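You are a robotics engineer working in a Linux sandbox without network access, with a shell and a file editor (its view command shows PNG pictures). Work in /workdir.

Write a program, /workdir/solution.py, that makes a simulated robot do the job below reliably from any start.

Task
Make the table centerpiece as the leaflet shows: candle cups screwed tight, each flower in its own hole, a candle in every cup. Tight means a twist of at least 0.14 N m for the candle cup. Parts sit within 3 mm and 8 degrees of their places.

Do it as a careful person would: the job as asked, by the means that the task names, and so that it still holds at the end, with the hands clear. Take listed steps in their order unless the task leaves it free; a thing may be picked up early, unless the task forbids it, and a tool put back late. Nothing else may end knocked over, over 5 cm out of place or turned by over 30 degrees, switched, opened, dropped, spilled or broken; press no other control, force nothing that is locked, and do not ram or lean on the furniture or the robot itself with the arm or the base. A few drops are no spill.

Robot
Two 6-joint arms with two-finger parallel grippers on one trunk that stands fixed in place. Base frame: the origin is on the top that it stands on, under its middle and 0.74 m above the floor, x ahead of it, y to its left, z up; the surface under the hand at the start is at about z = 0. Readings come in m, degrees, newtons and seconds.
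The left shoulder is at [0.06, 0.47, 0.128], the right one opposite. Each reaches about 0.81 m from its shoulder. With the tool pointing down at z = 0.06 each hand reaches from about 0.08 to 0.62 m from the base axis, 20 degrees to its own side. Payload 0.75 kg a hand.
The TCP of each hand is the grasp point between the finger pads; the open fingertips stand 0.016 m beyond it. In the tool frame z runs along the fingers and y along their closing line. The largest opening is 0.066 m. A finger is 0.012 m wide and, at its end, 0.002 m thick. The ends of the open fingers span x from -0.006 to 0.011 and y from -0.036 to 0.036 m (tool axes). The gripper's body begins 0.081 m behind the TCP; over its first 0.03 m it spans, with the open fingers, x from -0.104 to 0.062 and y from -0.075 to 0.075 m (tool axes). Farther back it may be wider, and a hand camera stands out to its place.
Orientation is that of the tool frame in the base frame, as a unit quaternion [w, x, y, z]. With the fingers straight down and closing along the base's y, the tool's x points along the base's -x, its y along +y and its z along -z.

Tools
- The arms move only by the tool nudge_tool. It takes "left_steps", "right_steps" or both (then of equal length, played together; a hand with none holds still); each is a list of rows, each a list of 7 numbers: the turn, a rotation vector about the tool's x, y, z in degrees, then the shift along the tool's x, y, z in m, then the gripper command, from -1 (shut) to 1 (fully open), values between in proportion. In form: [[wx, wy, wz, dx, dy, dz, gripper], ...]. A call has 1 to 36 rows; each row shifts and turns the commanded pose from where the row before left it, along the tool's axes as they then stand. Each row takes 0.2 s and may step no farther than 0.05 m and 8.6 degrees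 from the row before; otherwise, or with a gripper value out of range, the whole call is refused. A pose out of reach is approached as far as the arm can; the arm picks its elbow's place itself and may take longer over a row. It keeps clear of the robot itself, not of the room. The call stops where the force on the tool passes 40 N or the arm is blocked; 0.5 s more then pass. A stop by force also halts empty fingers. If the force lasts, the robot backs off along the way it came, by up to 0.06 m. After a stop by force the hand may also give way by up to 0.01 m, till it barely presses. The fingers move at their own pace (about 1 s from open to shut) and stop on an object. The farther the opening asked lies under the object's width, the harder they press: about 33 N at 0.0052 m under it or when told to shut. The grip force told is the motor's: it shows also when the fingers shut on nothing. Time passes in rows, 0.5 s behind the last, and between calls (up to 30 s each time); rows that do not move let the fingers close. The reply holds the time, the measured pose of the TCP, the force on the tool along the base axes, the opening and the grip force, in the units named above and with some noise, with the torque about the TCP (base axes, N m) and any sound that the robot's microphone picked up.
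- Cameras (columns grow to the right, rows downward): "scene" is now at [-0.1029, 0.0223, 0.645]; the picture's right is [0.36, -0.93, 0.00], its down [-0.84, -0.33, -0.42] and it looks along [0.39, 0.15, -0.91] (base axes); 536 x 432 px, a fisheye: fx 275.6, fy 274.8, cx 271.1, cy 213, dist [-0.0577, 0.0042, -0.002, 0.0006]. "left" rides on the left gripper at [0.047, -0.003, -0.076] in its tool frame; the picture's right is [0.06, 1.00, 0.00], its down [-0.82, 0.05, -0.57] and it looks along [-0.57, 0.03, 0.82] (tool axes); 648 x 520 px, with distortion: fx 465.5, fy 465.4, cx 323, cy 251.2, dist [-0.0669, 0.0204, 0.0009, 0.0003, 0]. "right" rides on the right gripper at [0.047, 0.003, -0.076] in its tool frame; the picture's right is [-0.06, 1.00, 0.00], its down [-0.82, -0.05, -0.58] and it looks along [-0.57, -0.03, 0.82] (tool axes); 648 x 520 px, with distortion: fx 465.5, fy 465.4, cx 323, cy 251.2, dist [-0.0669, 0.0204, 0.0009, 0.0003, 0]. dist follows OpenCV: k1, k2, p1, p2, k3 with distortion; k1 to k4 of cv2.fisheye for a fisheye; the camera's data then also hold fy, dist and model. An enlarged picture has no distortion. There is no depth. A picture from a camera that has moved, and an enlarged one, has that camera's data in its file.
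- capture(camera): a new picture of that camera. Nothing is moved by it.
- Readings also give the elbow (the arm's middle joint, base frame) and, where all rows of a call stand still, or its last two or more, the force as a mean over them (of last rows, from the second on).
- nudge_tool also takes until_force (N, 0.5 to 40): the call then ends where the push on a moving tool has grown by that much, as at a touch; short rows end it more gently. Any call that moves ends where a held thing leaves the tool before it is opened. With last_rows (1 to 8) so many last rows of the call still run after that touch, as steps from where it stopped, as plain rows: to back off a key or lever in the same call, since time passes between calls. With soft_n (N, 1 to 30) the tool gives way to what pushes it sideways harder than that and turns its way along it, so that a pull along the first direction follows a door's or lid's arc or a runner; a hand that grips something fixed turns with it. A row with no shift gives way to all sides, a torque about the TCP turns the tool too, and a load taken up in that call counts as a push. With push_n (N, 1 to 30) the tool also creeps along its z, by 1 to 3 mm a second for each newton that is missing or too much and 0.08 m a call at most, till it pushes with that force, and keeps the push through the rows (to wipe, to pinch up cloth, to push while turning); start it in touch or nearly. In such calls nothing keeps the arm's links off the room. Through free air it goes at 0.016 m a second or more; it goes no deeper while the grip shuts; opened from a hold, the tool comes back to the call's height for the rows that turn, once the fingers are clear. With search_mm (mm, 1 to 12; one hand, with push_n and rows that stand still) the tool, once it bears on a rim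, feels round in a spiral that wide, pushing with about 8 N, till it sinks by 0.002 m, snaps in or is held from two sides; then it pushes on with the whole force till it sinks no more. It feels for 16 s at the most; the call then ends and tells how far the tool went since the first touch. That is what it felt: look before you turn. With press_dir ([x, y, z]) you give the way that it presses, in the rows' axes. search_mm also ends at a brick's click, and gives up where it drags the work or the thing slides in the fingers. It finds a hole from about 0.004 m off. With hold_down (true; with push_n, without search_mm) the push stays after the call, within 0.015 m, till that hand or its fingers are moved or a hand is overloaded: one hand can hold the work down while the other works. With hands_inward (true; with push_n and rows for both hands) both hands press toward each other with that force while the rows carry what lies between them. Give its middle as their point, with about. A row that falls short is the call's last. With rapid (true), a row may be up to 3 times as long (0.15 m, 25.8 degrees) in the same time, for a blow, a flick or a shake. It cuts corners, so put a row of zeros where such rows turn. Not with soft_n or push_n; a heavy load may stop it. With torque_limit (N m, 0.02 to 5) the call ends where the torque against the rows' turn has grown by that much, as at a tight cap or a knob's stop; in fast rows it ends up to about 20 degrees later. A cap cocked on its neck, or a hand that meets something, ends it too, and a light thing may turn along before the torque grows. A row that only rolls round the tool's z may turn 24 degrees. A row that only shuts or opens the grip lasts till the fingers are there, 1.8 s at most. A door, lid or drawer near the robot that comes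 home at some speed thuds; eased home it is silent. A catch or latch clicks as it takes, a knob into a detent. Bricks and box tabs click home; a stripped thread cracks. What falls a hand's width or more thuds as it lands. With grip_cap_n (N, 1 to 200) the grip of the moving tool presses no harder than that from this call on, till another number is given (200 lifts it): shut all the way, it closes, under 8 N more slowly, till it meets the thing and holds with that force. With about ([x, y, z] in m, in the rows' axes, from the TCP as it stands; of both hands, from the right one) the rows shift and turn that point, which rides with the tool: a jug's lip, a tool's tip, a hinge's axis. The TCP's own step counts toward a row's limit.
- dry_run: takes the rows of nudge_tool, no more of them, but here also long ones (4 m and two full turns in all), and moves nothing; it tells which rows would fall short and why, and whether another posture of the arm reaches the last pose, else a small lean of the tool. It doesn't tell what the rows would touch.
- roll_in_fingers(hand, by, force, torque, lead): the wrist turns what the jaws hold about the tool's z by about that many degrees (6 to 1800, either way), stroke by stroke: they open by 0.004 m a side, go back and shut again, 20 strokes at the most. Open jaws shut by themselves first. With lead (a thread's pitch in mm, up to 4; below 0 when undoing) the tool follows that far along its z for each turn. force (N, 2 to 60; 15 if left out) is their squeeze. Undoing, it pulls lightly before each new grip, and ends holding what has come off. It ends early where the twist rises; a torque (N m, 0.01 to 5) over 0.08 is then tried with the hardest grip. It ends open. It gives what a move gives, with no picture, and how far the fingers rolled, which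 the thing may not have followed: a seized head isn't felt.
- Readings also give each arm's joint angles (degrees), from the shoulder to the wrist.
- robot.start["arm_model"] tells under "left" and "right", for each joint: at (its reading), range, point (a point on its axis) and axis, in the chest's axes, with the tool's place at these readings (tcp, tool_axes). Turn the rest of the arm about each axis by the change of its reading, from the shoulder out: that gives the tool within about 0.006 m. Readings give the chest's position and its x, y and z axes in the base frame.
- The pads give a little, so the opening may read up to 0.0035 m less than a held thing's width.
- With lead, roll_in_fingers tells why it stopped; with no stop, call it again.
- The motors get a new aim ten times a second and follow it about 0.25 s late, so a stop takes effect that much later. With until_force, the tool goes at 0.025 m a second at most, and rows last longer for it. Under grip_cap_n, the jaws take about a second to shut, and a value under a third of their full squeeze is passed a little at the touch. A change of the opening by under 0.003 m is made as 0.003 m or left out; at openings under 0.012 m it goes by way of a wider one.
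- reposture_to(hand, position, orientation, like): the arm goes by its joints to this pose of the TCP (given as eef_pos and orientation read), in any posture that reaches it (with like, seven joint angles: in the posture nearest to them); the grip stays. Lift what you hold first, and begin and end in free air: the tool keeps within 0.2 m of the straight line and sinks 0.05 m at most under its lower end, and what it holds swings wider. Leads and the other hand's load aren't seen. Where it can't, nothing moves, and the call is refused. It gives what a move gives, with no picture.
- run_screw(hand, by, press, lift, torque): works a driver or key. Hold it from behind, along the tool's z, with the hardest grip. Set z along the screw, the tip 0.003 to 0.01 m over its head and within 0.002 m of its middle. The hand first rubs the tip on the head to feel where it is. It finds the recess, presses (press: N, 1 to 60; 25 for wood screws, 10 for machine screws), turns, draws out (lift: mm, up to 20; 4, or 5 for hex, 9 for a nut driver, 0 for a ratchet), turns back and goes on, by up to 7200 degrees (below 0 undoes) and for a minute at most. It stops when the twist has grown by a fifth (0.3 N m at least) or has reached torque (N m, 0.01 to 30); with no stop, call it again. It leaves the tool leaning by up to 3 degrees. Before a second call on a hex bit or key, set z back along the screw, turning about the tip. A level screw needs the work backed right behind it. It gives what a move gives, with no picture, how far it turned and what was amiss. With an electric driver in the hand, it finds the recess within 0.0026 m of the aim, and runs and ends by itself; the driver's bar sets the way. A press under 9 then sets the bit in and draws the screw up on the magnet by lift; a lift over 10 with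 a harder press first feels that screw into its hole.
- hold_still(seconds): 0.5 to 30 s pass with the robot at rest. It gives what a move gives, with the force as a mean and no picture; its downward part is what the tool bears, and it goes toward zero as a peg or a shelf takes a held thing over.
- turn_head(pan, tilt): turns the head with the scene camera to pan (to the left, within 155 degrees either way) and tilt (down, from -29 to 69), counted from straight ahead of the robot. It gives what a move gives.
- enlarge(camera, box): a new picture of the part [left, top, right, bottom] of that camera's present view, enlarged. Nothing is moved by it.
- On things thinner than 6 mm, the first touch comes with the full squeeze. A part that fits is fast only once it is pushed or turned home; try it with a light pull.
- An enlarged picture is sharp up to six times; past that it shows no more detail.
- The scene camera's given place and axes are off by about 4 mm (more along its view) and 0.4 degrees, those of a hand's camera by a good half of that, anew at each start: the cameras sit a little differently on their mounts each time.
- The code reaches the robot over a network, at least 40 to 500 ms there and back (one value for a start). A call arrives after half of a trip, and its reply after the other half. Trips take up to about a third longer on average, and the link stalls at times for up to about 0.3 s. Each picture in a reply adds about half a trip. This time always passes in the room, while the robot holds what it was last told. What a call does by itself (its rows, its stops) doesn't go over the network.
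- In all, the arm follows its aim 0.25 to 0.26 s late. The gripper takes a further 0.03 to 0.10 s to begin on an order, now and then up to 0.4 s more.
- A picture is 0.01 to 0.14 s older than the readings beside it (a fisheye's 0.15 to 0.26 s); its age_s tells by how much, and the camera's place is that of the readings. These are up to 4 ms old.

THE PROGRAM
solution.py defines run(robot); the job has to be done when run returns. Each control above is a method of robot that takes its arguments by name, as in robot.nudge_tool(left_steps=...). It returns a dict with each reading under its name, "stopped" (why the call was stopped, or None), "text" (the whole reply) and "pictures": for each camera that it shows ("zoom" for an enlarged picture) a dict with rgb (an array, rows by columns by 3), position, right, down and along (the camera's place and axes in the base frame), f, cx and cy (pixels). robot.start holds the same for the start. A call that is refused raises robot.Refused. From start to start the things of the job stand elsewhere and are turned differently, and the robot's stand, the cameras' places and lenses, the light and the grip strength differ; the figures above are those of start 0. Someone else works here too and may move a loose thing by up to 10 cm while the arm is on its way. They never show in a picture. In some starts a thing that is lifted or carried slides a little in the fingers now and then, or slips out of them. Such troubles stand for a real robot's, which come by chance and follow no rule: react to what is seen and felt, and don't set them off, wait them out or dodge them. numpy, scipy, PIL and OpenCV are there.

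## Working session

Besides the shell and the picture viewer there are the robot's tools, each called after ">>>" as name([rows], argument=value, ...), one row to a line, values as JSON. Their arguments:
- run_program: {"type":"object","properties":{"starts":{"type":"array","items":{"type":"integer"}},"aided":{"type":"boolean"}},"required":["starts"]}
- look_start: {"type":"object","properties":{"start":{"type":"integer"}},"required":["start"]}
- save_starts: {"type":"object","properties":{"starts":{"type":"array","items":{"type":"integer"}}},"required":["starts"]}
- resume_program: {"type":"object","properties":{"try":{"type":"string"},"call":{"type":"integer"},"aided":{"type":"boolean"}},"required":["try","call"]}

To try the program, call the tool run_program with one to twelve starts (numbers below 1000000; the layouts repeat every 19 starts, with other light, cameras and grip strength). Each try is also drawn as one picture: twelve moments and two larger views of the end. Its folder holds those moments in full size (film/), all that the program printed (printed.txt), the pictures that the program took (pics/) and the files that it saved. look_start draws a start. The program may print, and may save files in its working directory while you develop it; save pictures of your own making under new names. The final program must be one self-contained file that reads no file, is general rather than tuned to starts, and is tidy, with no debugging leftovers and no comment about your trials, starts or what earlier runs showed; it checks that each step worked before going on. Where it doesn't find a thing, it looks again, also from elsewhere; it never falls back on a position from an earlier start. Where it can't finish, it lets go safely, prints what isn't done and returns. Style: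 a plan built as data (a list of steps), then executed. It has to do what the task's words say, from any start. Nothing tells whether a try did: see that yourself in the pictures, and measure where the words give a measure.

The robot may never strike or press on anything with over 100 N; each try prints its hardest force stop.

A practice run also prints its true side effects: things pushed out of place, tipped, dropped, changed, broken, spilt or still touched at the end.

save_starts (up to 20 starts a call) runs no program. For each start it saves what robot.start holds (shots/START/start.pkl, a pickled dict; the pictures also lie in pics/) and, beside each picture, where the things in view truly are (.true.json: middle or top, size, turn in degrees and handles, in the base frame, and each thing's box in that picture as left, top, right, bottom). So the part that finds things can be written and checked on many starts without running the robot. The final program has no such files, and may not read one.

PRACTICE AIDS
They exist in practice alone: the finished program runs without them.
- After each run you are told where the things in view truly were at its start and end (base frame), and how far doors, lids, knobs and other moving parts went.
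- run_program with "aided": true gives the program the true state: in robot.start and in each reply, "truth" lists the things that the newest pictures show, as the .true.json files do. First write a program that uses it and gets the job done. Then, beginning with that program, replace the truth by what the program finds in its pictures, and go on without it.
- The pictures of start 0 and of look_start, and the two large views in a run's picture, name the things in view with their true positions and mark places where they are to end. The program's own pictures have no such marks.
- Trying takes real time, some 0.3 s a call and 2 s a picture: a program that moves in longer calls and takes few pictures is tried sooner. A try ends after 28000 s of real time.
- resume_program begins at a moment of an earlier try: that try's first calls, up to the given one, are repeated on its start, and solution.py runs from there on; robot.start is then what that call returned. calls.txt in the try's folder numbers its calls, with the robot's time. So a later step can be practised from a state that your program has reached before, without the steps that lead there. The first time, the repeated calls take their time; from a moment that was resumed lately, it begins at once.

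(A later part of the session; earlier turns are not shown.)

```bash
cd /workdir; ls; wc -l src/*.py dev/*.py
```

```text
build.py
cpcal.sh
dev
lg.sh
mont.py
pics
runs
shots
solution.py
src
start0
v
    92 src/10_geometry.py
   178 src/20_arm.py
   115 src/30_picture.py
   144 src/40_planter.py
    88 src/45_things.py
   239 src/50_seeing.py
   275 src/60_motion.py
   186 src/70_survey.py
   236 src/80_handling.py
   229 src/85_fitting.py
    70 src/90_plan.py
    19 dev/cam0.py
    32 dev/exp1.py
     4 dev/exp10.py
     5 dev/exp11.py
    52 dev/exp2.py
    24 dev/exp3.py
    34 dev/exp4.py
    18 dev/exp5.py
    24 dev/exp6.py
    17 dev/exp7.py
    21 dev/exp8.py
    41 dev/exp9.py
    14 dev/fake.py
    14 dev/fits.py
    81 dev/harness.py
    71 dev/kin0.py
    58 dev/load.py
    14 dev/mkrooms.py
    15 dev/plot.py
    19 dev/recal.py
  1938 dev/sol.py
     9 dev/t1.py
    34 dev/t10.py
    11 dev/t11.py
    16 dev/t12.py
     6 dev/t13.py
    20 dev/t14.py
     5 dev/t15.py
     6 dev/t16.py
     4 dev/t17.py
    12 dev/t18.py
    20 dev/t19.py
    49 dev/t2.py
    12 dev/t20.py
    29 dev/t3.py
    36 dev/t4.py
    17 dev/t5.py
    21 dev/t6.py
    12 dev/t7.py
    10 dev/t8.py
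    35 dev/t9.py
    35 dev/t9b.py
  4766 total
```

```bash
cd /workdir; cat src/10_geometry.py src/20_arm.py
```

```text
"""Builds the table centerpiece with two arms.

The leaflet's steps are a list (PLAN) that is worked off in order. The robot first
calibrates both arms and all cameras on the planter. It then finds each part in its
pictures, picks it up, passes it from hand to hand until it is held the right way for
its seat, measures it in the fingers, fits it, and looks whether it sits.
"""
import copy
import itertools
from contextlib import suppress
from dataclasses import dataclass
from functools import cache, cached_property

import cv2
import numpy as np
from scipy.optimize import least_squares
from scipy.spatial.transform import Rotation

DEG = np.pi / 180
MM = 0.001
UP = np.array([0.0, 0.0, 1.0])


class Setback(Exception):
    """A step did not work out; it may be tried again after a new look."""


# ---------------------------------------------------------------- poses (4 x 4, also in stacks)

def turn(axis, angle):
    angle = np.asarray(angle, float)
    pose = np.zeros(angle.shape + (4, 4)) + np.eye(4)
    i, j = (axis + 1) % 3, (axis + 2) % 3
    pose[..., i, i] = pose[..., j, j] = np.cos(angle)
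    pose[..., j, i], pose[..., i, j] = np.sin(angle), -np.sin(angle)
    return pose


def shift(vector):
    vector = np.asarray(vector, float)
    pose = np.zeros(vector.shape[:-1] + (4, 4)) + np.eye(4)
    pose[..., :3, 3] = vector
    return pose


def invert(pose):
    back = np.zeros_like(pose) + np.eye(4)
    back[..., :3, :3] = np.swapaxes(pose[..., :3, :3], -1, -2)
    back[..., :3, 3] = -(back[..., :3, :3] @ pose[..., :3, 3:])[..., 0]
    return back


def carry(pose, points):
    """Points (one, or rows of them) from the pose's axes into the outer ones."""
    points = np.asarray(points, float)
    origin = pose[..., :3, 3] if points.ndim == 1 else pose[..., None, :3, 3]
    return points @ np.swapaxes(pose[..., :3, :3], -1, -2) + origin


def to_vector(pose):
    return np.concatenate([Rotation.from_matrix(pose[..., :3, :3]).as_rotvec(), pose[..., :3, 3]], -1)


def from_vector(vector):
    pose = shift(vector[..., 3:])
    pose[..., :3, :3] = Rotation.from_rotvec(vector[..., :3]).as_matrix()
    return pose


def length(vector):
    return np.linalg.norm(vector, axis=-1)


def unit(vector):
    return vector / (length(vector)[..., None] + 1e-12)


def angle_between(a, b):
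    return np.arccos(np.clip(np.sum(unit(a) * unit(b), -1), -1, 1))


def along(origin, axis):
    """A pose at the origin whose z runs along the axis."""
    axis = unit(np.asarray(axis, float))
    heading, lean = np.arctan2(axis[..., 1], axis[..., 0]), np.arccos(np.clip(axis[..., 2], -1, 1))
    return shift(origin) @ turn(2, heading) @ turn(1, lean) @ turn(2, -heading)


def mesh(*values):
    """All combinations of the values, as one flat array for each."""
    return [grid.ravel() for grid in np.meshgrid(*values, indexing="ij")]


# ---------------------------------------------------------------- the arms

FULL_OPENING = 0.066
FINGER_BALLS = MM * np.array(  # x, z and radius; they touch the finger's inner face
    [(x, z, radius) for z, radius, xs in [
        (14.3, 1.7, (-2, 2.5, 7)), (8, 2.7, (-4, 2, 8)), (0, 4.3, (-6, 1.5, 9)), (-10, 6.3, (-8, 10)),
        (-22, 8.8, (-11, 11)), (-36, 11.6, (-14, 13)), (-50, 14.5, (-17, 14)), (-66, 16, (-8, 8))] for x in xs])
PALM_BALLS = MM * np.array(  # x, y, z and radius: rail, camera, motor, bracket, wrist
    [(-6, y, -91, 25) for y in (-62, -37, -12, 12, 37, 62)]
    + [(50, 0, -85, 17), (30, 0, -88, 14), (-12, 0, -120, 32), (-58, 0, -122, 27), (-92, 0, -118, 35),
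       (0, 0, -155, 40), (0, 0, -200, 42)])
HAND_BALLS = 2 * len(FINGER_BALLS) + len(PALM_BALLS)
ARM_DOUBT = np.array(  # how far the joint readings, the camera's mount and the arm's base may be off
    [1.8 * DEG] * 6 + [0.25 * DEG] * 3 + [1.5 * MM] * 3 + [0.35 * DEG] * 3 + [2.5 * MM] * 3)
USUAL_LAG = DEG * np.array([  # command minus reading by joint: plain, by direction, by reach, by both
    [0.0, -0.8, -0.5, 0.0, 0.0, 0.0], [0.15, 0.9, 0.5, 0.2, 0.25, 0.15],
    [0.0, -0.4, 0.0, 0.0, 0.0, 0.0], [0.0, 0.4, 0.0, 0.0, 0.0, 0.0]])
SURE_PLAY = np.array([0.45, 0.9, 0.8, 0.3, 0.6, 0.4])  # the share of that lag that a short step has to take up
SLIP = DEG * np.array([0.06, 0.12, 0.2, 0.1, 0.15, 0.1])  # how far a short step may go wrong


def hand_balls(opening):
    """Balls (x, y, z, radius in the tool's axes) that fill the hand."""
    x, z, radius = FINGER_BALLS.T
    fingers = [np.stack([x, side * (opening / 2 + radius), z, radius], 1) for side in (1, -1)]
    return np.concatenate(fingers + [PALM_BALLS])


def place_balls(pose, balls):
    centres = carry(pose, balls[:, :3])
    return np.concatenate([centres, np.broadcast_to(balls[:, 3:], centres.shape[:-1] + (1,))], -1)


class Arm:
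    """Kinematics, calibration and state of one arm. Joints q and poses are the true ones."""

    def __init__(self, side, start):
        model = start["arm_model"][side]
        used = [0, 1, 3, 4, 5, 6]
        shoulder, elbow, wrist = (np.array(model["point"][i]) for i in (1, 3, 5))
        axes, tcp = np.array(model["axis"]), np.array(model["tcp"])
        self.side, self.used = side, used
        self.signs = np.sign([axes[0, 2], 1, 1, axes[4] @ (wrist - elbow), 1, axes[6] @ (tcp - wrist)])
        self.shoulder = shoulder + [0, 0, start["chest position"][2]]
        self.upper, self.fore, self.hand = length(elbow - shoulder), length(wrist - elbow), length(tcp - wrist)
        self.crook = model["at"][3] * DEG - angle_between(elbow - shoulder, wrist - elbow)
        self.low, self.high = (np.array(model["range"])[used] * DEG + [8 * DEG, -8 * DEG]).T
        self.low[2], self.low[4] = self.crook + 16 * DEG, 14 * DEG
        self.set_errors(np.zeros(len(ARM_DOUBT)))
        self.read(start)
        self.lens = start["pictures"][side]
        self.mount = invert(self.told) @ camera_pose(self.lens)
        self.aim, self.aim_known = self.told, False
        self.lag_sums = [np.eye(4) * np.ones((6, 1, 1)), USUAL_LAG.T.copy()]
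        self.grip = 1.0
        self.held = self.hold = self.pattern = None
        self.hold_is_sure = False

    def read(self, reply):
        w, x, y, z = reply[self.side + "_orientation"]
        self.told = shift(reply[self.side + "_eef_pos"])
        self.told[:3, :3] = Rotation.from_quat([x, y, z, w]).as_matrix()
        self.told_q = np.array(reply[self.side + "_joint angles"])[self.used] * self.signs * DEG
        self.opening = reply[self.side + "_gripper_width"]
        self.force = np.array(reply.get(self.side + "_mean force", reply[self.side + "_force"]))
        self.torque = np.array(reply[self.side + "_ft_torque"])

    def set_errors(self, errors):
        self.errors, self.offset = errors, errors[:6]
        self.mount_error, self.base = from_vector(errors[6:12]), shift(self.shoulder) @ from_vector(errors[12:])
        self.told_to_true = self.base @ shift(-self.shoulder)

    def corrected(self, told, told_q):
        return self.told_to_true @ told @ invert(self.tool(told_q)) @ self.tool(told_q + self.offset)

    @property
    def pose(self):
        return self.corrected(self.told, self.told_q)

    @property
    def q(self):
        return self.joints_at(self.pose, self.told_q + self.offset)

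    @property
    def eye(self):
        """The hand camera in the tool's axes."""
        return self.mount @ self.mount_error

    def links(self, q):
        upper = self.base @ turn(2, q[..., 0]) @ turn(1, q[..., 1] + self.crook)
        fore = upper @ shift(UP * self.upper) @ turn(1, q[..., 2] - self.crook)
        wrist = fore @ shift(UP * self.fore) @ turn(2, q[..., 3]) @ turn(1, q[..., 4]) @ turn(2, q[..., 5])
        return upper, fore, wrist @ shift(UP * self.hand)

    def tool(self, q):
        return self.links(q)[2]

    def solve(self, pose):
        """Joints for tool poses (elbow up, wrist not flipped), and whether they are within range."""
        pose = invert(self.base) @ pose
        wrist = pose[..., :3, 3] - self.hand * pose[..., :3, 2]
        cosine = (length(wrist) ** 2 - self.upper ** 2 - self.fore ** 2) / (2 * self.upper * self.fore)
        bend = np.arccos(np.clip(cosine, -1, 1))
        swing = np.arctan2(wrist[..., 1], wrist[..., 0])
        lean = (np.arctan2(length(wrist[..., :2]), wrist[..., 2])
                - np.arctan2(self.fore * np.sin(bend), self.upper + self.fore * np.cos(bend)))
        rest = turn(1, -lean - bend) @ turn(2, -swing) @ pose
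        q = np.stack([swing, lean - self.crook, bend + self.crook, np.arctan2(rest[..., 1, 2], rest[..., 0, 2]),
                      np.arccos(np.clip(rest[..., 2, 2], -1, 1)), np.arctan2(rest[..., 2, 1], -rest[..., 2, 0])], -1)
        return q, self.allows(q)

    def allows(self, q):
        return ((q > self.low) & (q < self.high)).all(-1)

    def joints_at(self, pose, near):
        q = self.solve(pose)[0]
        q = near + (q - near + np.pi) % (2 * np.pi) - np.pi
        return q if np.abs(q - near).max() < 15 * DEG else near

    def strain(self, q):
        """0 in an easy posture, growing to about 1 for each joint at its limit."""
        room = np.minimum(q - self.low, self.high - q) / (DEG * np.array([15, 15, 20, 30, 15, 20]))
        return (np.clip(1 - room, 0, 1) ** 2).sum(-1)

    def balls(self, q, opening=None, load=None):
        """Balls that fill hand, load and links. Without an opening: the hand and its load as they are."""
        if opening is None:
            opening = self.opening
            load = None if self.held is None else place_balls(self.hold, self.held.shape.balls)
        hand = hand_balls(opening) if load is None else np.concatenate([hand_balls(opening), load])
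        upper, fore, tool = self.links(q)
        fore_balls = np.array([(0, 0, z, 0.045) for z in np.linspace(0, self.fore - 0.05, 6)])
        upper_balls = np.array([(0, 0, z, 0.045) for z in np.linspace(0.14, self.upper - 0.055, 3)])
        return np.concatenate([place_balls(tool, hand), place_balls(fore, fore_balls),
                               place_balls(upper, upper_balls)], -2)

    def lag_terms(self, q, heading):
        reach = length(self.links(q)[1][..., :2, 2] * self.fore + self.links(q)[1][..., :2, 3] - self.shoulder[:2])
        reach = np.broadcast_to((reach[..., None] - 0.35) / 0.2, np.shape(heading))
        return np.stack([np.ones_like(reach), heading, reach, heading * reach], -1)

    def expected_lag(self, q, heading):
        """How far friction keeps each joint behind its command while it moves in that direction."""
        weights = np.linalg.solve(self.lag_sums[0], self.lag_sums[1][..., None])[..., 0]
        return (self.lag_terms(q, heading) * weights).sum(-1)

    def lag(self):
        aimed, reached = (self.joints_at(self.told_to_true @ pose, self.told_q) for pose in (self.aim, self.told))
        return aimed - reached

    def aims_for(self, q, lead):
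        return invert(self.told_to_true) @ self.tool(q - self.offset + lead)

    def resting_aim(self):
        """The command under which the arm stays where it is and presses on nothing."""
        return self.aims_for(self.q, self.expected_lag(self.q, np.zeros(6)))

    def learn_lag(self, heading, moved):
        terms = self.lag_terms(self.q, heading) * moved[:, None]
        self.lag_sums[0] += terms[:, :, None] * terms[:, None, :]
        self.lag_sums[1] += terms * self.lag()[:, None]

    def fine_step(self, point, weights, miss, tilt):
        """The joint step that best removes a small miss. Joints that stick and slip rest where they can."""
        q, lag = self.q, self.lag()
        tool, nudged = self.tool(q), self.tool(q + 1e-4 * np.eye(6))
        effect = np.concatenate([weights @ (carry(nudged, point) - carry(tool, point)).T,
                                 to_vector(nudged @ invert(tool))[:, :3].T / (2.2 * DEG)]) / 1e-4
        wanted = np.concatenate([weights @ miss, tilt / (2.2 * DEG)])
        moving = np.stack(mesh(*[(0, 1)] * 6), 1)
        parts = effect * moving[:, None, :]
        turned = np.swapaxes(parts, 1, 2)
        steps = np.linalg.solve(turned @ parts + np.eye(6) / (5 * DEG) ** 2, (turned @ wanted)[..., None])[..., 0]
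        play = np.maximum(np.sign(steps) * (self.expected_lag(q, np.sign(steps) * SURE_PLAY) - lag), 0)
        doubt = (SLIP * moving + 0.15 * play) * length(effect.T)
        return steps[np.argmin(length(steps @ effect.T - wanted) ** 2 + 0.5 * length(doubt) ** 2)]
```

```bash
cd /workdir; cat src/30_picture.py src/40_planter.py src/45_things.py
```

```text
# ---------------------------------------------------------------- pictures

def camera_pose(data):
    pose = shift(data["position"])
    pose[:3, :3] = Rotation.from_matrix(np.array([data["right"], data["down"], data["along"]]).T).as_matrix()
    return pose


def lens_box(lens, pose, points):
    """The box in a camera's raw view that holds the points."""
    local = carry(invert(pose), points)
    off_axis = np.minimum(np.arctan2(length(local[:, :2]), local[:, 2]), 1.2)
    radius = off_axis if lens["model"] == "fisheye" else np.tan(np.minimum(off_axis, 0.9))
    radius = radius * (1 + lens["dist"][0] * radius ** 2 + lens["dist"][1] * radius ** 4)
    pixels = [lens["cx"], lens["cy"]] + lens["f"] * radius[:, None] * unit(local[:, :2])
    size = np.array(lens["rgb"].shape[1::-1])
    first = np.clip(np.floor(pixels.min(0)), 0, size - 40)
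    last = np.clip(np.ceil(pixels.max(0)), first + 40, size)
    return [int(value) for value in (*first, *last)]


class Picture:
    """An enlarged picture (free of distortion) with the true pose of its camera."""

    def __init__(self, data, pose):
        self.rgb, self.pose = np.ascontiguousarray(data["rgb"]), pose
        self.focus, self.centre = data["f"], np.array([data["cx"], data["cy"]])
        self.size = np.array(self.rgb.shape[1::-1])

    @cached_property
    def colours(self):
        return colour_maps(self.rgb)

    @property
    def origin(self):
        return self.pose[:3, 3]

    def within(self, frame):
        """The same picture with its camera's pose told in the frame's axes."""
        other = copy.copy(self)
        other.pose = invert(frame) @ self.pose
        return other

    def project(self, points, pose=None):
        local = carry(invert(self.pose if pose is None else pose), points)
        return self.centre + self.focus * local[..., :2] / np.maximum(local[..., 2:], 1e-3)

    def shows(self, points, border=0):
        pixels = self.project(points)
        return ((pixels >= border) & (pixels <= self.size - 1 - border)).all(-1)

    def rays(self, pixels):
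        flat = (np.asarray(pixels, float) - self.centre) / self.focus
        return unit(np.concatenate([flat, np.ones_like(flat[..., :1])], -1) @ self.pose[:3, :3].T)

    def at_height(self, pixels, height):
        rays = self.rays(pixels)
        return self.origin + rays * (height - self.origin[2]) / np.minimum(rays[..., 2:], -0.02)

    def scale(self, point):
        """Pixels for each metre at that point."""
        return self.focus / max((point - self.origin) @ self.pose[:3, 2], 0.02)

    def sample(self, layer, pixels):
        pixels = np.asarray(pixels, np.float32)
        return cv2.remap(layer, pixels[..., 0], pixels[..., 1], cv2.INTER_LINEAR)

    def flatten(self, plane, half_size, step, pose=None):
        """The picture as it lies on a plane; columns run along the plane's x, rows along its y."""
        x, y = np.meshgrid(*[np.arange(-half, half + step / 2, step) for half in half_size])
        points = carry(plane, np.stack([x, y, 0 * x], -1))
        blur = 0.4 * step * self.scale(plane[:3, 3])
        source = cv2.GaussianBlur(self.rgb, (0, 0), min(blur, 3)) if blur > 0.6 else self.rgb
        return self.sample(source, self.project(points, pose))


def blobs(mask, least=1):
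    """The connected parts of a mask, each as its pixels (column, row), largest first."""
    _, labels, stats, _ = cv2.connectedComponentsWithStats(mask.astype(np.uint8))
    found = []
    for label in np.argsort(-stats[:, 4]):
        left, top, width, height, area = stats[label]
        if label and area >= least:
            found.append(np.argwhere(labels[top:top + height, left:left + width] == label)[:, ::-1] + [left, top])
    return found


def morph(mask, operation, radius):
    size = 2 * max(int(round(radius)), 1) + 1
    kernel = cv2.getStructuringElement(cv2.MORPH_ELLIPSE, (size, size))
    return cv2.morphologyEx(mask.astype(np.uint8), operation, kernel) > 0


def log_colour(rgb, blur=1.0):
    return np.log(cv2.GaussianBlur(rgb.astype(np.float32), (0, 0), blur) + 4)


def colour_maps(rgb):
    """For each colour: 1 where a pixel has it, -1 where it has another, 0 where the black robot hides the view."""
    red, green, blue = np.moveaxis(log_colour(rgb), -1, 0)
    warm, cool = red - green, blue - green
    rosy, glare = warm + 0.45 * cool, red - np.log(228)
    plain = np.hypot(warm, cool) < 0.3
    shade = green - (np.percentile(green[plain][::17], 70) if plain.sum() > 100 else 4.9)
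    margins = {
        "pink": [warm - 0.27, cool + 0.22, warm - cool - 0.05],
        "purple": [cool - 0.17, cool - warm, rosy - 0.12],
        "green": [-0.19 - rosy, -0.2 - cool, 0.04 - warm, -glare],
        "amber": [np.maximum(np.min([-0.4 - cool, warm - 0.06, np.maximum(0.03 - rosy, -0.85 - cool)], 0),
                             np.min([glare, -0.25 - cool, -0.05 - rosy], 0))],
        "wood": [warm - 0.15, -0.18 - cool, rosy - 0.02, cool + 0.85],
        "wax": [0.35 * shade + 0.5 * (warm - cool) - 0.15, 0.2 - warm, cool + 0.42, rosy + 0.15, 0.4 * shade + 0.12]}
    lit = ~(plain & (shade < -0.75))
    return {colour: np.clip(np.min(terms, 0) / 0.05, -1, 1) * lit for colour, terms in margins.items()}

# ---------------------------------------------------------------- the planter

MOSS_HEIGHT = 0.045
PLANTER_HALF = np.array([0.177, 0.085])
HOLES = np.array([(0.068 * column, 0.05 * row, 0) for row in (-1, 1) for column in range(-2, 3)])
STUDS = np.array([(0.102 * column, 0, 0) for column in (-1, 0, 1)])
MAP_HALF, MAP_STEP = np.array([0.2, 0.11]), 0.0005


def moss_mask(rgb):
    red, green, blue = np.moveaxis(log_colour(rgb), -1, 0)
    return (green - red > 0.0) & (green - blue > 0.3)


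def grain_of(rgb):
    shade = np.log(rgb[..., :2].astype(np.float32).mean(-1) + 4)
    return cv2.GaussianBlur(shade, (0, 0), 1.2) - cv2.GaussianBlur(shade, (0, 0), 10)


def map_points(pixels):
    flat = np.asarray(pixels, float) * MAP_STEP - MAP_HALF
    return np.concatenate([flat, 0 * flat[..., :1]], -1)


def rough_planter(picture):
    """The pose of the moss (up to a half turn) from a picture of the whole table, or None."""
    plane, half, step = shift([0.32, 0, MOSS_HEIGHT]), np.array([0.4, 0.55]), 0.002
    moss = morph(morph(moss_mask(picture.flatten(plane, half, step)), cv2.MORPH_CLOSE, 1), cv2.MORPH_OPEN, 4)
    for pixels in blobs(moss, 0.02 / step ** 2):
        centre, sides, angle = cv2.minAreaRect(pixels.astype(np.float32))
        if np.abs(np.sort(sides)[::-1] * step - 2 * PLANTER_HALF + 0.015).max() < 0.03:
            angle += 90 * (sides[1] > sides[0])
            return plane @ shift([*(np.array(centre) * step - half), 0]) @ turn(2, angle * DEG)
    return None


def find_rings(picture, pose):
    """The brass rings of the holes near that pose: their places on the planter and in the picture."""
    colour = log_colour(picture.flatten(pose, MAP_HALF, MAP_STEP))
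    colour -= np.median(colour[100:-100, 100:-100], (0, 1))
    other = morph((colour[..., 0] - colour[..., 1] > 0.16) | (colour[..., 1] < -0.8), cv2.MORPH_CLOSE, 3)
    pairs = []
    for pixels in blobs(other, 300):
        point = map_points(pixels.mean(0))
        hole = HOLES[np.argmin(length(HOLES - point))]
        if np.abs(np.ptp(pixels, axis=0) * MAP_STEP - 0.014).max() < 0.004 and length(hole - point) < 0.015:
            pairs.append((hole, picture.project(carry(pose, point))))
    return [np.array(column) for column in zip(*pairs)] if len(pairs) >= 8 else None


def fit_camera(picture, points, pixels, pose, prior=None):
    """The camera pose near that one under which the points fall on the pixels."""
    def misses(vector):
        miss = (picture.project(points, pose @ from_vector(vector)) - pixels).ravel()
        return miss if prior is None else np.concatenate([miss / 0.3, vector / prior])
    return pose @ from_vector(least_squares(misses, np.zeros(6), loss="soft_l1", max_nfev=30).x)


class Planter:
    """The planter's pose (on the moss, the bow toward -y) and a map of the moss to find it by."""

    def __init__(self, picture, pose, rings):
        self.seen_from = fit_camera(picture, *rings, invert(pose) @ picture.pose)
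        self.grain = grain_of(picture.flatten(np.eye(4), MAP_HALF, MAP_STEP, self.seen_from))
        self.pose = pose

    def turn_round(self):
        self.pose = self.pose @ turn(2, np.pi)
        self.grain = np.ascontiguousarray(self.grain[::-1, ::-1])

    def matches(self, picture, camera, reach, half):
        flat = picture.flatten(np.eye(4), MAP_HALF, MAP_STEP, camera)
        grain, size = grain_of(flat), 2 * half + 1
        pure = cv2.blur(moss_mask(flat).astype(np.float32), (size, size)) > 0.96
        spots = np.argwhere(pure[70:-70:8, 60:-60:8]) * 8 + [70, 60]
        pairs = []
        for row, column in spots[::max(1, len(spots) // 160)]:
            top, left = max(row - half - reach, 0), max(column - half - reach, 0)
            fit = cv2.matchTemplate(self.grain[top:row + half + reach + 1, left:column + half + reach + 1],
                                    grain[row - half:row + half + 1, column - half:column + half + 1],
                                    cv2.TM_CCOEFF_NORMED)
            _, best, _, (i, j) = cv2.minMaxLoc(fit)
            if best > 0.62 and 0 < i < fit.shape[1] - 1 and 0 < j < fit.shape[0] - 1:
                before, after = np.array([fit[j, i - 1], fit[j - 1, i]]), np.array([fit[j, i + 1], fit[j + 1, i]])
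                fine = 0.5 * (before - after) / np.minimum(before + after - 2 * best, -1e-6)
                pairs.append([(column, row), fine + (left + half + i, top + half + j)])
        return np.array(pairs, np.float32).reshape(-1, 2, 2)

    def locate(self, picture):
        """The camera's pose in the planter's axes and the moss points that tell it, or None."""
        camera = invert(self.pose) @ picture.pose
        for reach, half, slack in ((64, 20, 4.0), (10, 14, 1.5), (4, 14, 1.0)):
            pairs = self.matches(picture, camera, reach, half)
            if len(pairs) < 12:
                return None
            agree = cv2.findHomography(pairs[:, 0].copy(), pairs[:, 1].copy(), cv2.RANSAC, slack)[1]
            pairs = pairs[agree.ravel() > 0] if agree is not None else pairs[:0]
            if len(pairs) < 12:
                return None
            points = map_points(pairs[:, 1])
            camera = fit_camera(picture, points, picture.project(map_points(pairs[:, 0]), camera), camera,
                                prior=np.array([3 * DEG] * 3 + [0.015] * 3))
        return camera, points

    def seen_in(self, picture):
        """The pose at which the picture shows the moss, or None."""
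        located = self.locate(picture)
        if located is None:
            return None
        camera, points = located
        seen = carry(invert(self.pose), picture.at_height(picture.project(points, camera), MOSS_HEIGHT))
        before, after = ((spots - spots.mean(0)) @ [1, 1j, 0] for spots in (points, seen))
        swing = np.angle(np.vdot(before, after) + 0.002)
        return self.pose @ shift(seen.mean(0)) @ turn(2, swing) @ shift(-points.mean(0))

    def bow_evidence(self, picture, side):
        """Up to 1 where the picture shows a bow on that long wall, down to -0.5 where it shows the wall bare."""
        x, z = np.meshgrid(np.arange(-0.02, 0.021, 0.002), np.arange(-0.026, -0.013, 0.002))
        points = carry(self.pose, np.stack([x, 0 * x + side * (PLANTER_HALF[1] - 0.002), z], -1))
        if side * unit(picture.origin - points[0, 0]) @ self.pose[:3, 1] < 0.25 or not picture.shows(points).all():
            return 0
        red, bare = (np.mean(picture.sample(picture.colours[colour], picture.project(points)) > 0) for colour in ("pink", "wax"))
        return red - 0.5 * bare


def calibrate(arms, sightings, pose):
    """Sets the arms' errors from their sightings of the planter; gives its pose and the misses that remain."""
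    def planter_at(vector):
        return pose @ shift([vector[0] * MM, vector[1] * MM, 0]) @ turn(2, vector[2] * DEG)

    def misses(vector):
        parts = []
        for arm, errors in zip(arms, vector[3:].reshape(len(arms), -1)):
            arm.set_errors(errors * ARM_DOUBT)
            told, told_q, camera, middle = (np.array(column) for column in zip(*sightings[arm.side]))
            eye = arm.corrected(told, told_q) @ arm.eye
            miss = shift(-middle) @ invert(planter_at(vector)) @ eye @ invert(camera) @ shift(middle)
            parts.append((to_vector(miss) / ([0.05 * DEG] * 3 + [0.2 * MM] * 3)).ravel())
        return np.concatenate(parts + [vector[3:]])

    best = least_squares(misses, np.zeros(3 + len(arms) * len(ARM_DOUBT)), loss="soft_l1", f_scale=2.5, max_nfev=40).x
    return planter_at(best), misses(best)[:3 - len(best)]


# ---------------------------------------------------------------- the parts

LEVELS = MM * np.array([0, 8, 20, 32, 45, 64, 85])  # table, hole in a rack, another part, rack, moss, in and on a cup


def hold_pose(station, angle, beyond):
    """A part in the tool's axes: gripped at that station, its lower end turned from the tool's z toward x."""
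    return shift(UP * beyond) @ turn(1, angle + np.pi) @ shift(-UP * station)


@dataclass(eq=False)
class Grip:
    hold: np.ndarray
    width: float
    station: float
    angle: float


class Shape:
    """A part that is round about its axis. Its z runs from the end that goes into the seat to the top.

    pieces: convex profiles (z, radius) with their colour; balls: (z, radius, colour) that fill it;
    grips: (z, width, depth beyond the TCP, angles for hold_pose); leans: how it may lie, the usual way first. All in mm and degrees.
    """

    def __init__(self, name, colour, middle, pieces, balls, grips, seating, leans, stations, squeeze=12):
        self.name, self.colour, self.middle = name, colour, UP * middle * MM
        self.squeeze, self.seating = squeeze, seating
        spokes = turn(2, np.arange(0, 360, 10) * DEG)[:, :3, 0]
        self.pieces = [(shade, MM * np.concatenate([radius * spokes + z * UP for z, radius in profile]))
                       for shade, profile in pieces]
        self.points = np.concatenate([points for _, points in self.pieces])
        self.balls = MM * np.array([(0, 0, z, radius) for z, radius, _ in balls])
        self.ball_colours = np.array([shade for _, _, shade in balls])
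        self.grips = [Grip(hold_pose(z * MM, angle * DEG, beyond * MM), width * MM, z * MM, angle)
                      for z, width, beyond, angles in grips for angle in angles]
        self.seating_grips = [grip for grip in self.grips if self.can_seat(grip.hold, 0)]
        lean, heading, station, level = mesh(leans, np.arange(0, 360, 8), stations, LEVELS)
        keep = (heading == 0) | (lean % 180 > 0)
        self.rests = (turn(2, heading * DEG) @ turn(1, lean * DEG) @ shift(-UP * MM * station[:, None]))[keep]
        self.rest_levels, self.rest_is_odd = level[keep], lean[keep] != leans[0]
        self.rest_heights = self.rest_levels - carry(self.rests, self.points[::3])[..., 2].min(1)

    def can_seat(self, hold, slack):
        """Whether it is held high enough, and at an angle at which the hand camera sees its lower end."""
        lowest, least, most = self.seating
        return invert(hold)[2, 3] > lowest * MM and least - slack <= np.arctan2(-hold[0, 2], -hold[2, 2]) / DEG <= most + slack


def flower(name, colour, middle, width, lean, head):
    stem = [("green", [(0, 1.2), (4.5, 3), (24, 3)]), ("green", [(24, 6.5), (39, 6.5)])]
    balls = [(z, radius, "green") for z, radius in ((4, 3), (11, 3), (18, 3), (28, 6.5), (35, 6.5))]
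    return Shape(name, colour, middle, stem + [(colour, head)], balls + [(middle, width / 2, colour)],
                 [(25, 13, 8, (-140, -115, -90, 90, 115, 140, 180)),
                  (middle + 3 * (lean < 90), width + 1, 3, (-110, -90, -70, -45, -20, 0, 20, 28, 45, 70, 90, 110))],
                 (45, 15, 30), (lean, 0, 15, 30, 45, 58, lean + 11, lean - 9, 115, 130, 150, 180), [middle])


ROSE = flower("rose", "pink", 55, 38, 71, [(39.5, 7), (43, 13), (50, 17.5), (62, 20), (66, 15)])
HYDRANGEA = flower("hydrangea", "purple", 58, 39, 90, [(41, 8), (46, 15.5), (53, 19.5), (62, 19.5), (69, 15.5), (74, 7)])
MARIGOLD = flower("marigold", "amber", 54, 35, 90, [(42, 8), (46, 15), (52, 18.3), (57, 18.3), (62, 14.5), (66, 7)])
FLOWERS = (ROSE, HYDRANGEA, MARIGOLD)
CUP = Shape("candle cup", "amber", 21,
            [("amber", [(0, 14), (15, 14)]), ("amber", [(15, 21), (17, 21)]), ("amber", [(17, 15), (40, 15)])],
            [(10, 14, "amber"), (17, 19, "amber"), (31, 16, "amber")], [(31, 30, 8, (-30, -15, 0, 15, 30)), (29, 30, 5, (-110, -90, 90, 110)), (7, 26, 9, (-90, 90, 180))],
            (30, -32, 32), (0, 60, 105, 180), [18], squeeze=32)
CANDLE = Shape("candle", "wax", 60, [("wax", [(0, 11), (118.5, 8.3)])],
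               [(z, 11 - z / 43, "wax") for z in range(11, 120, 12)],
               [(100, 17.5, 2, (-90, -65, -45, -30, -15, 0, 10, 90)), (55, 19.5, 6, (-110, -90, -65, 65, 90, 110))],
               (85, -67, 12), (0, 90), range(15, 115, 8))
SHAPES = (CUP, *FLOWERS, CANDLE)


class Thing:
    """A part on the table, in a hand or in its seat."""

    def __init__(self, shape, pose, quality=1.0):
        self.shape, self.pose, self.quality = shape, pose, quality
        self.holder = self.seat = None

    @property
    def middle(self):
        return carry(self.pose, self.shape.middle)

    def balls(self):
        return place_balls(self.pose, self.shape.balls)
```

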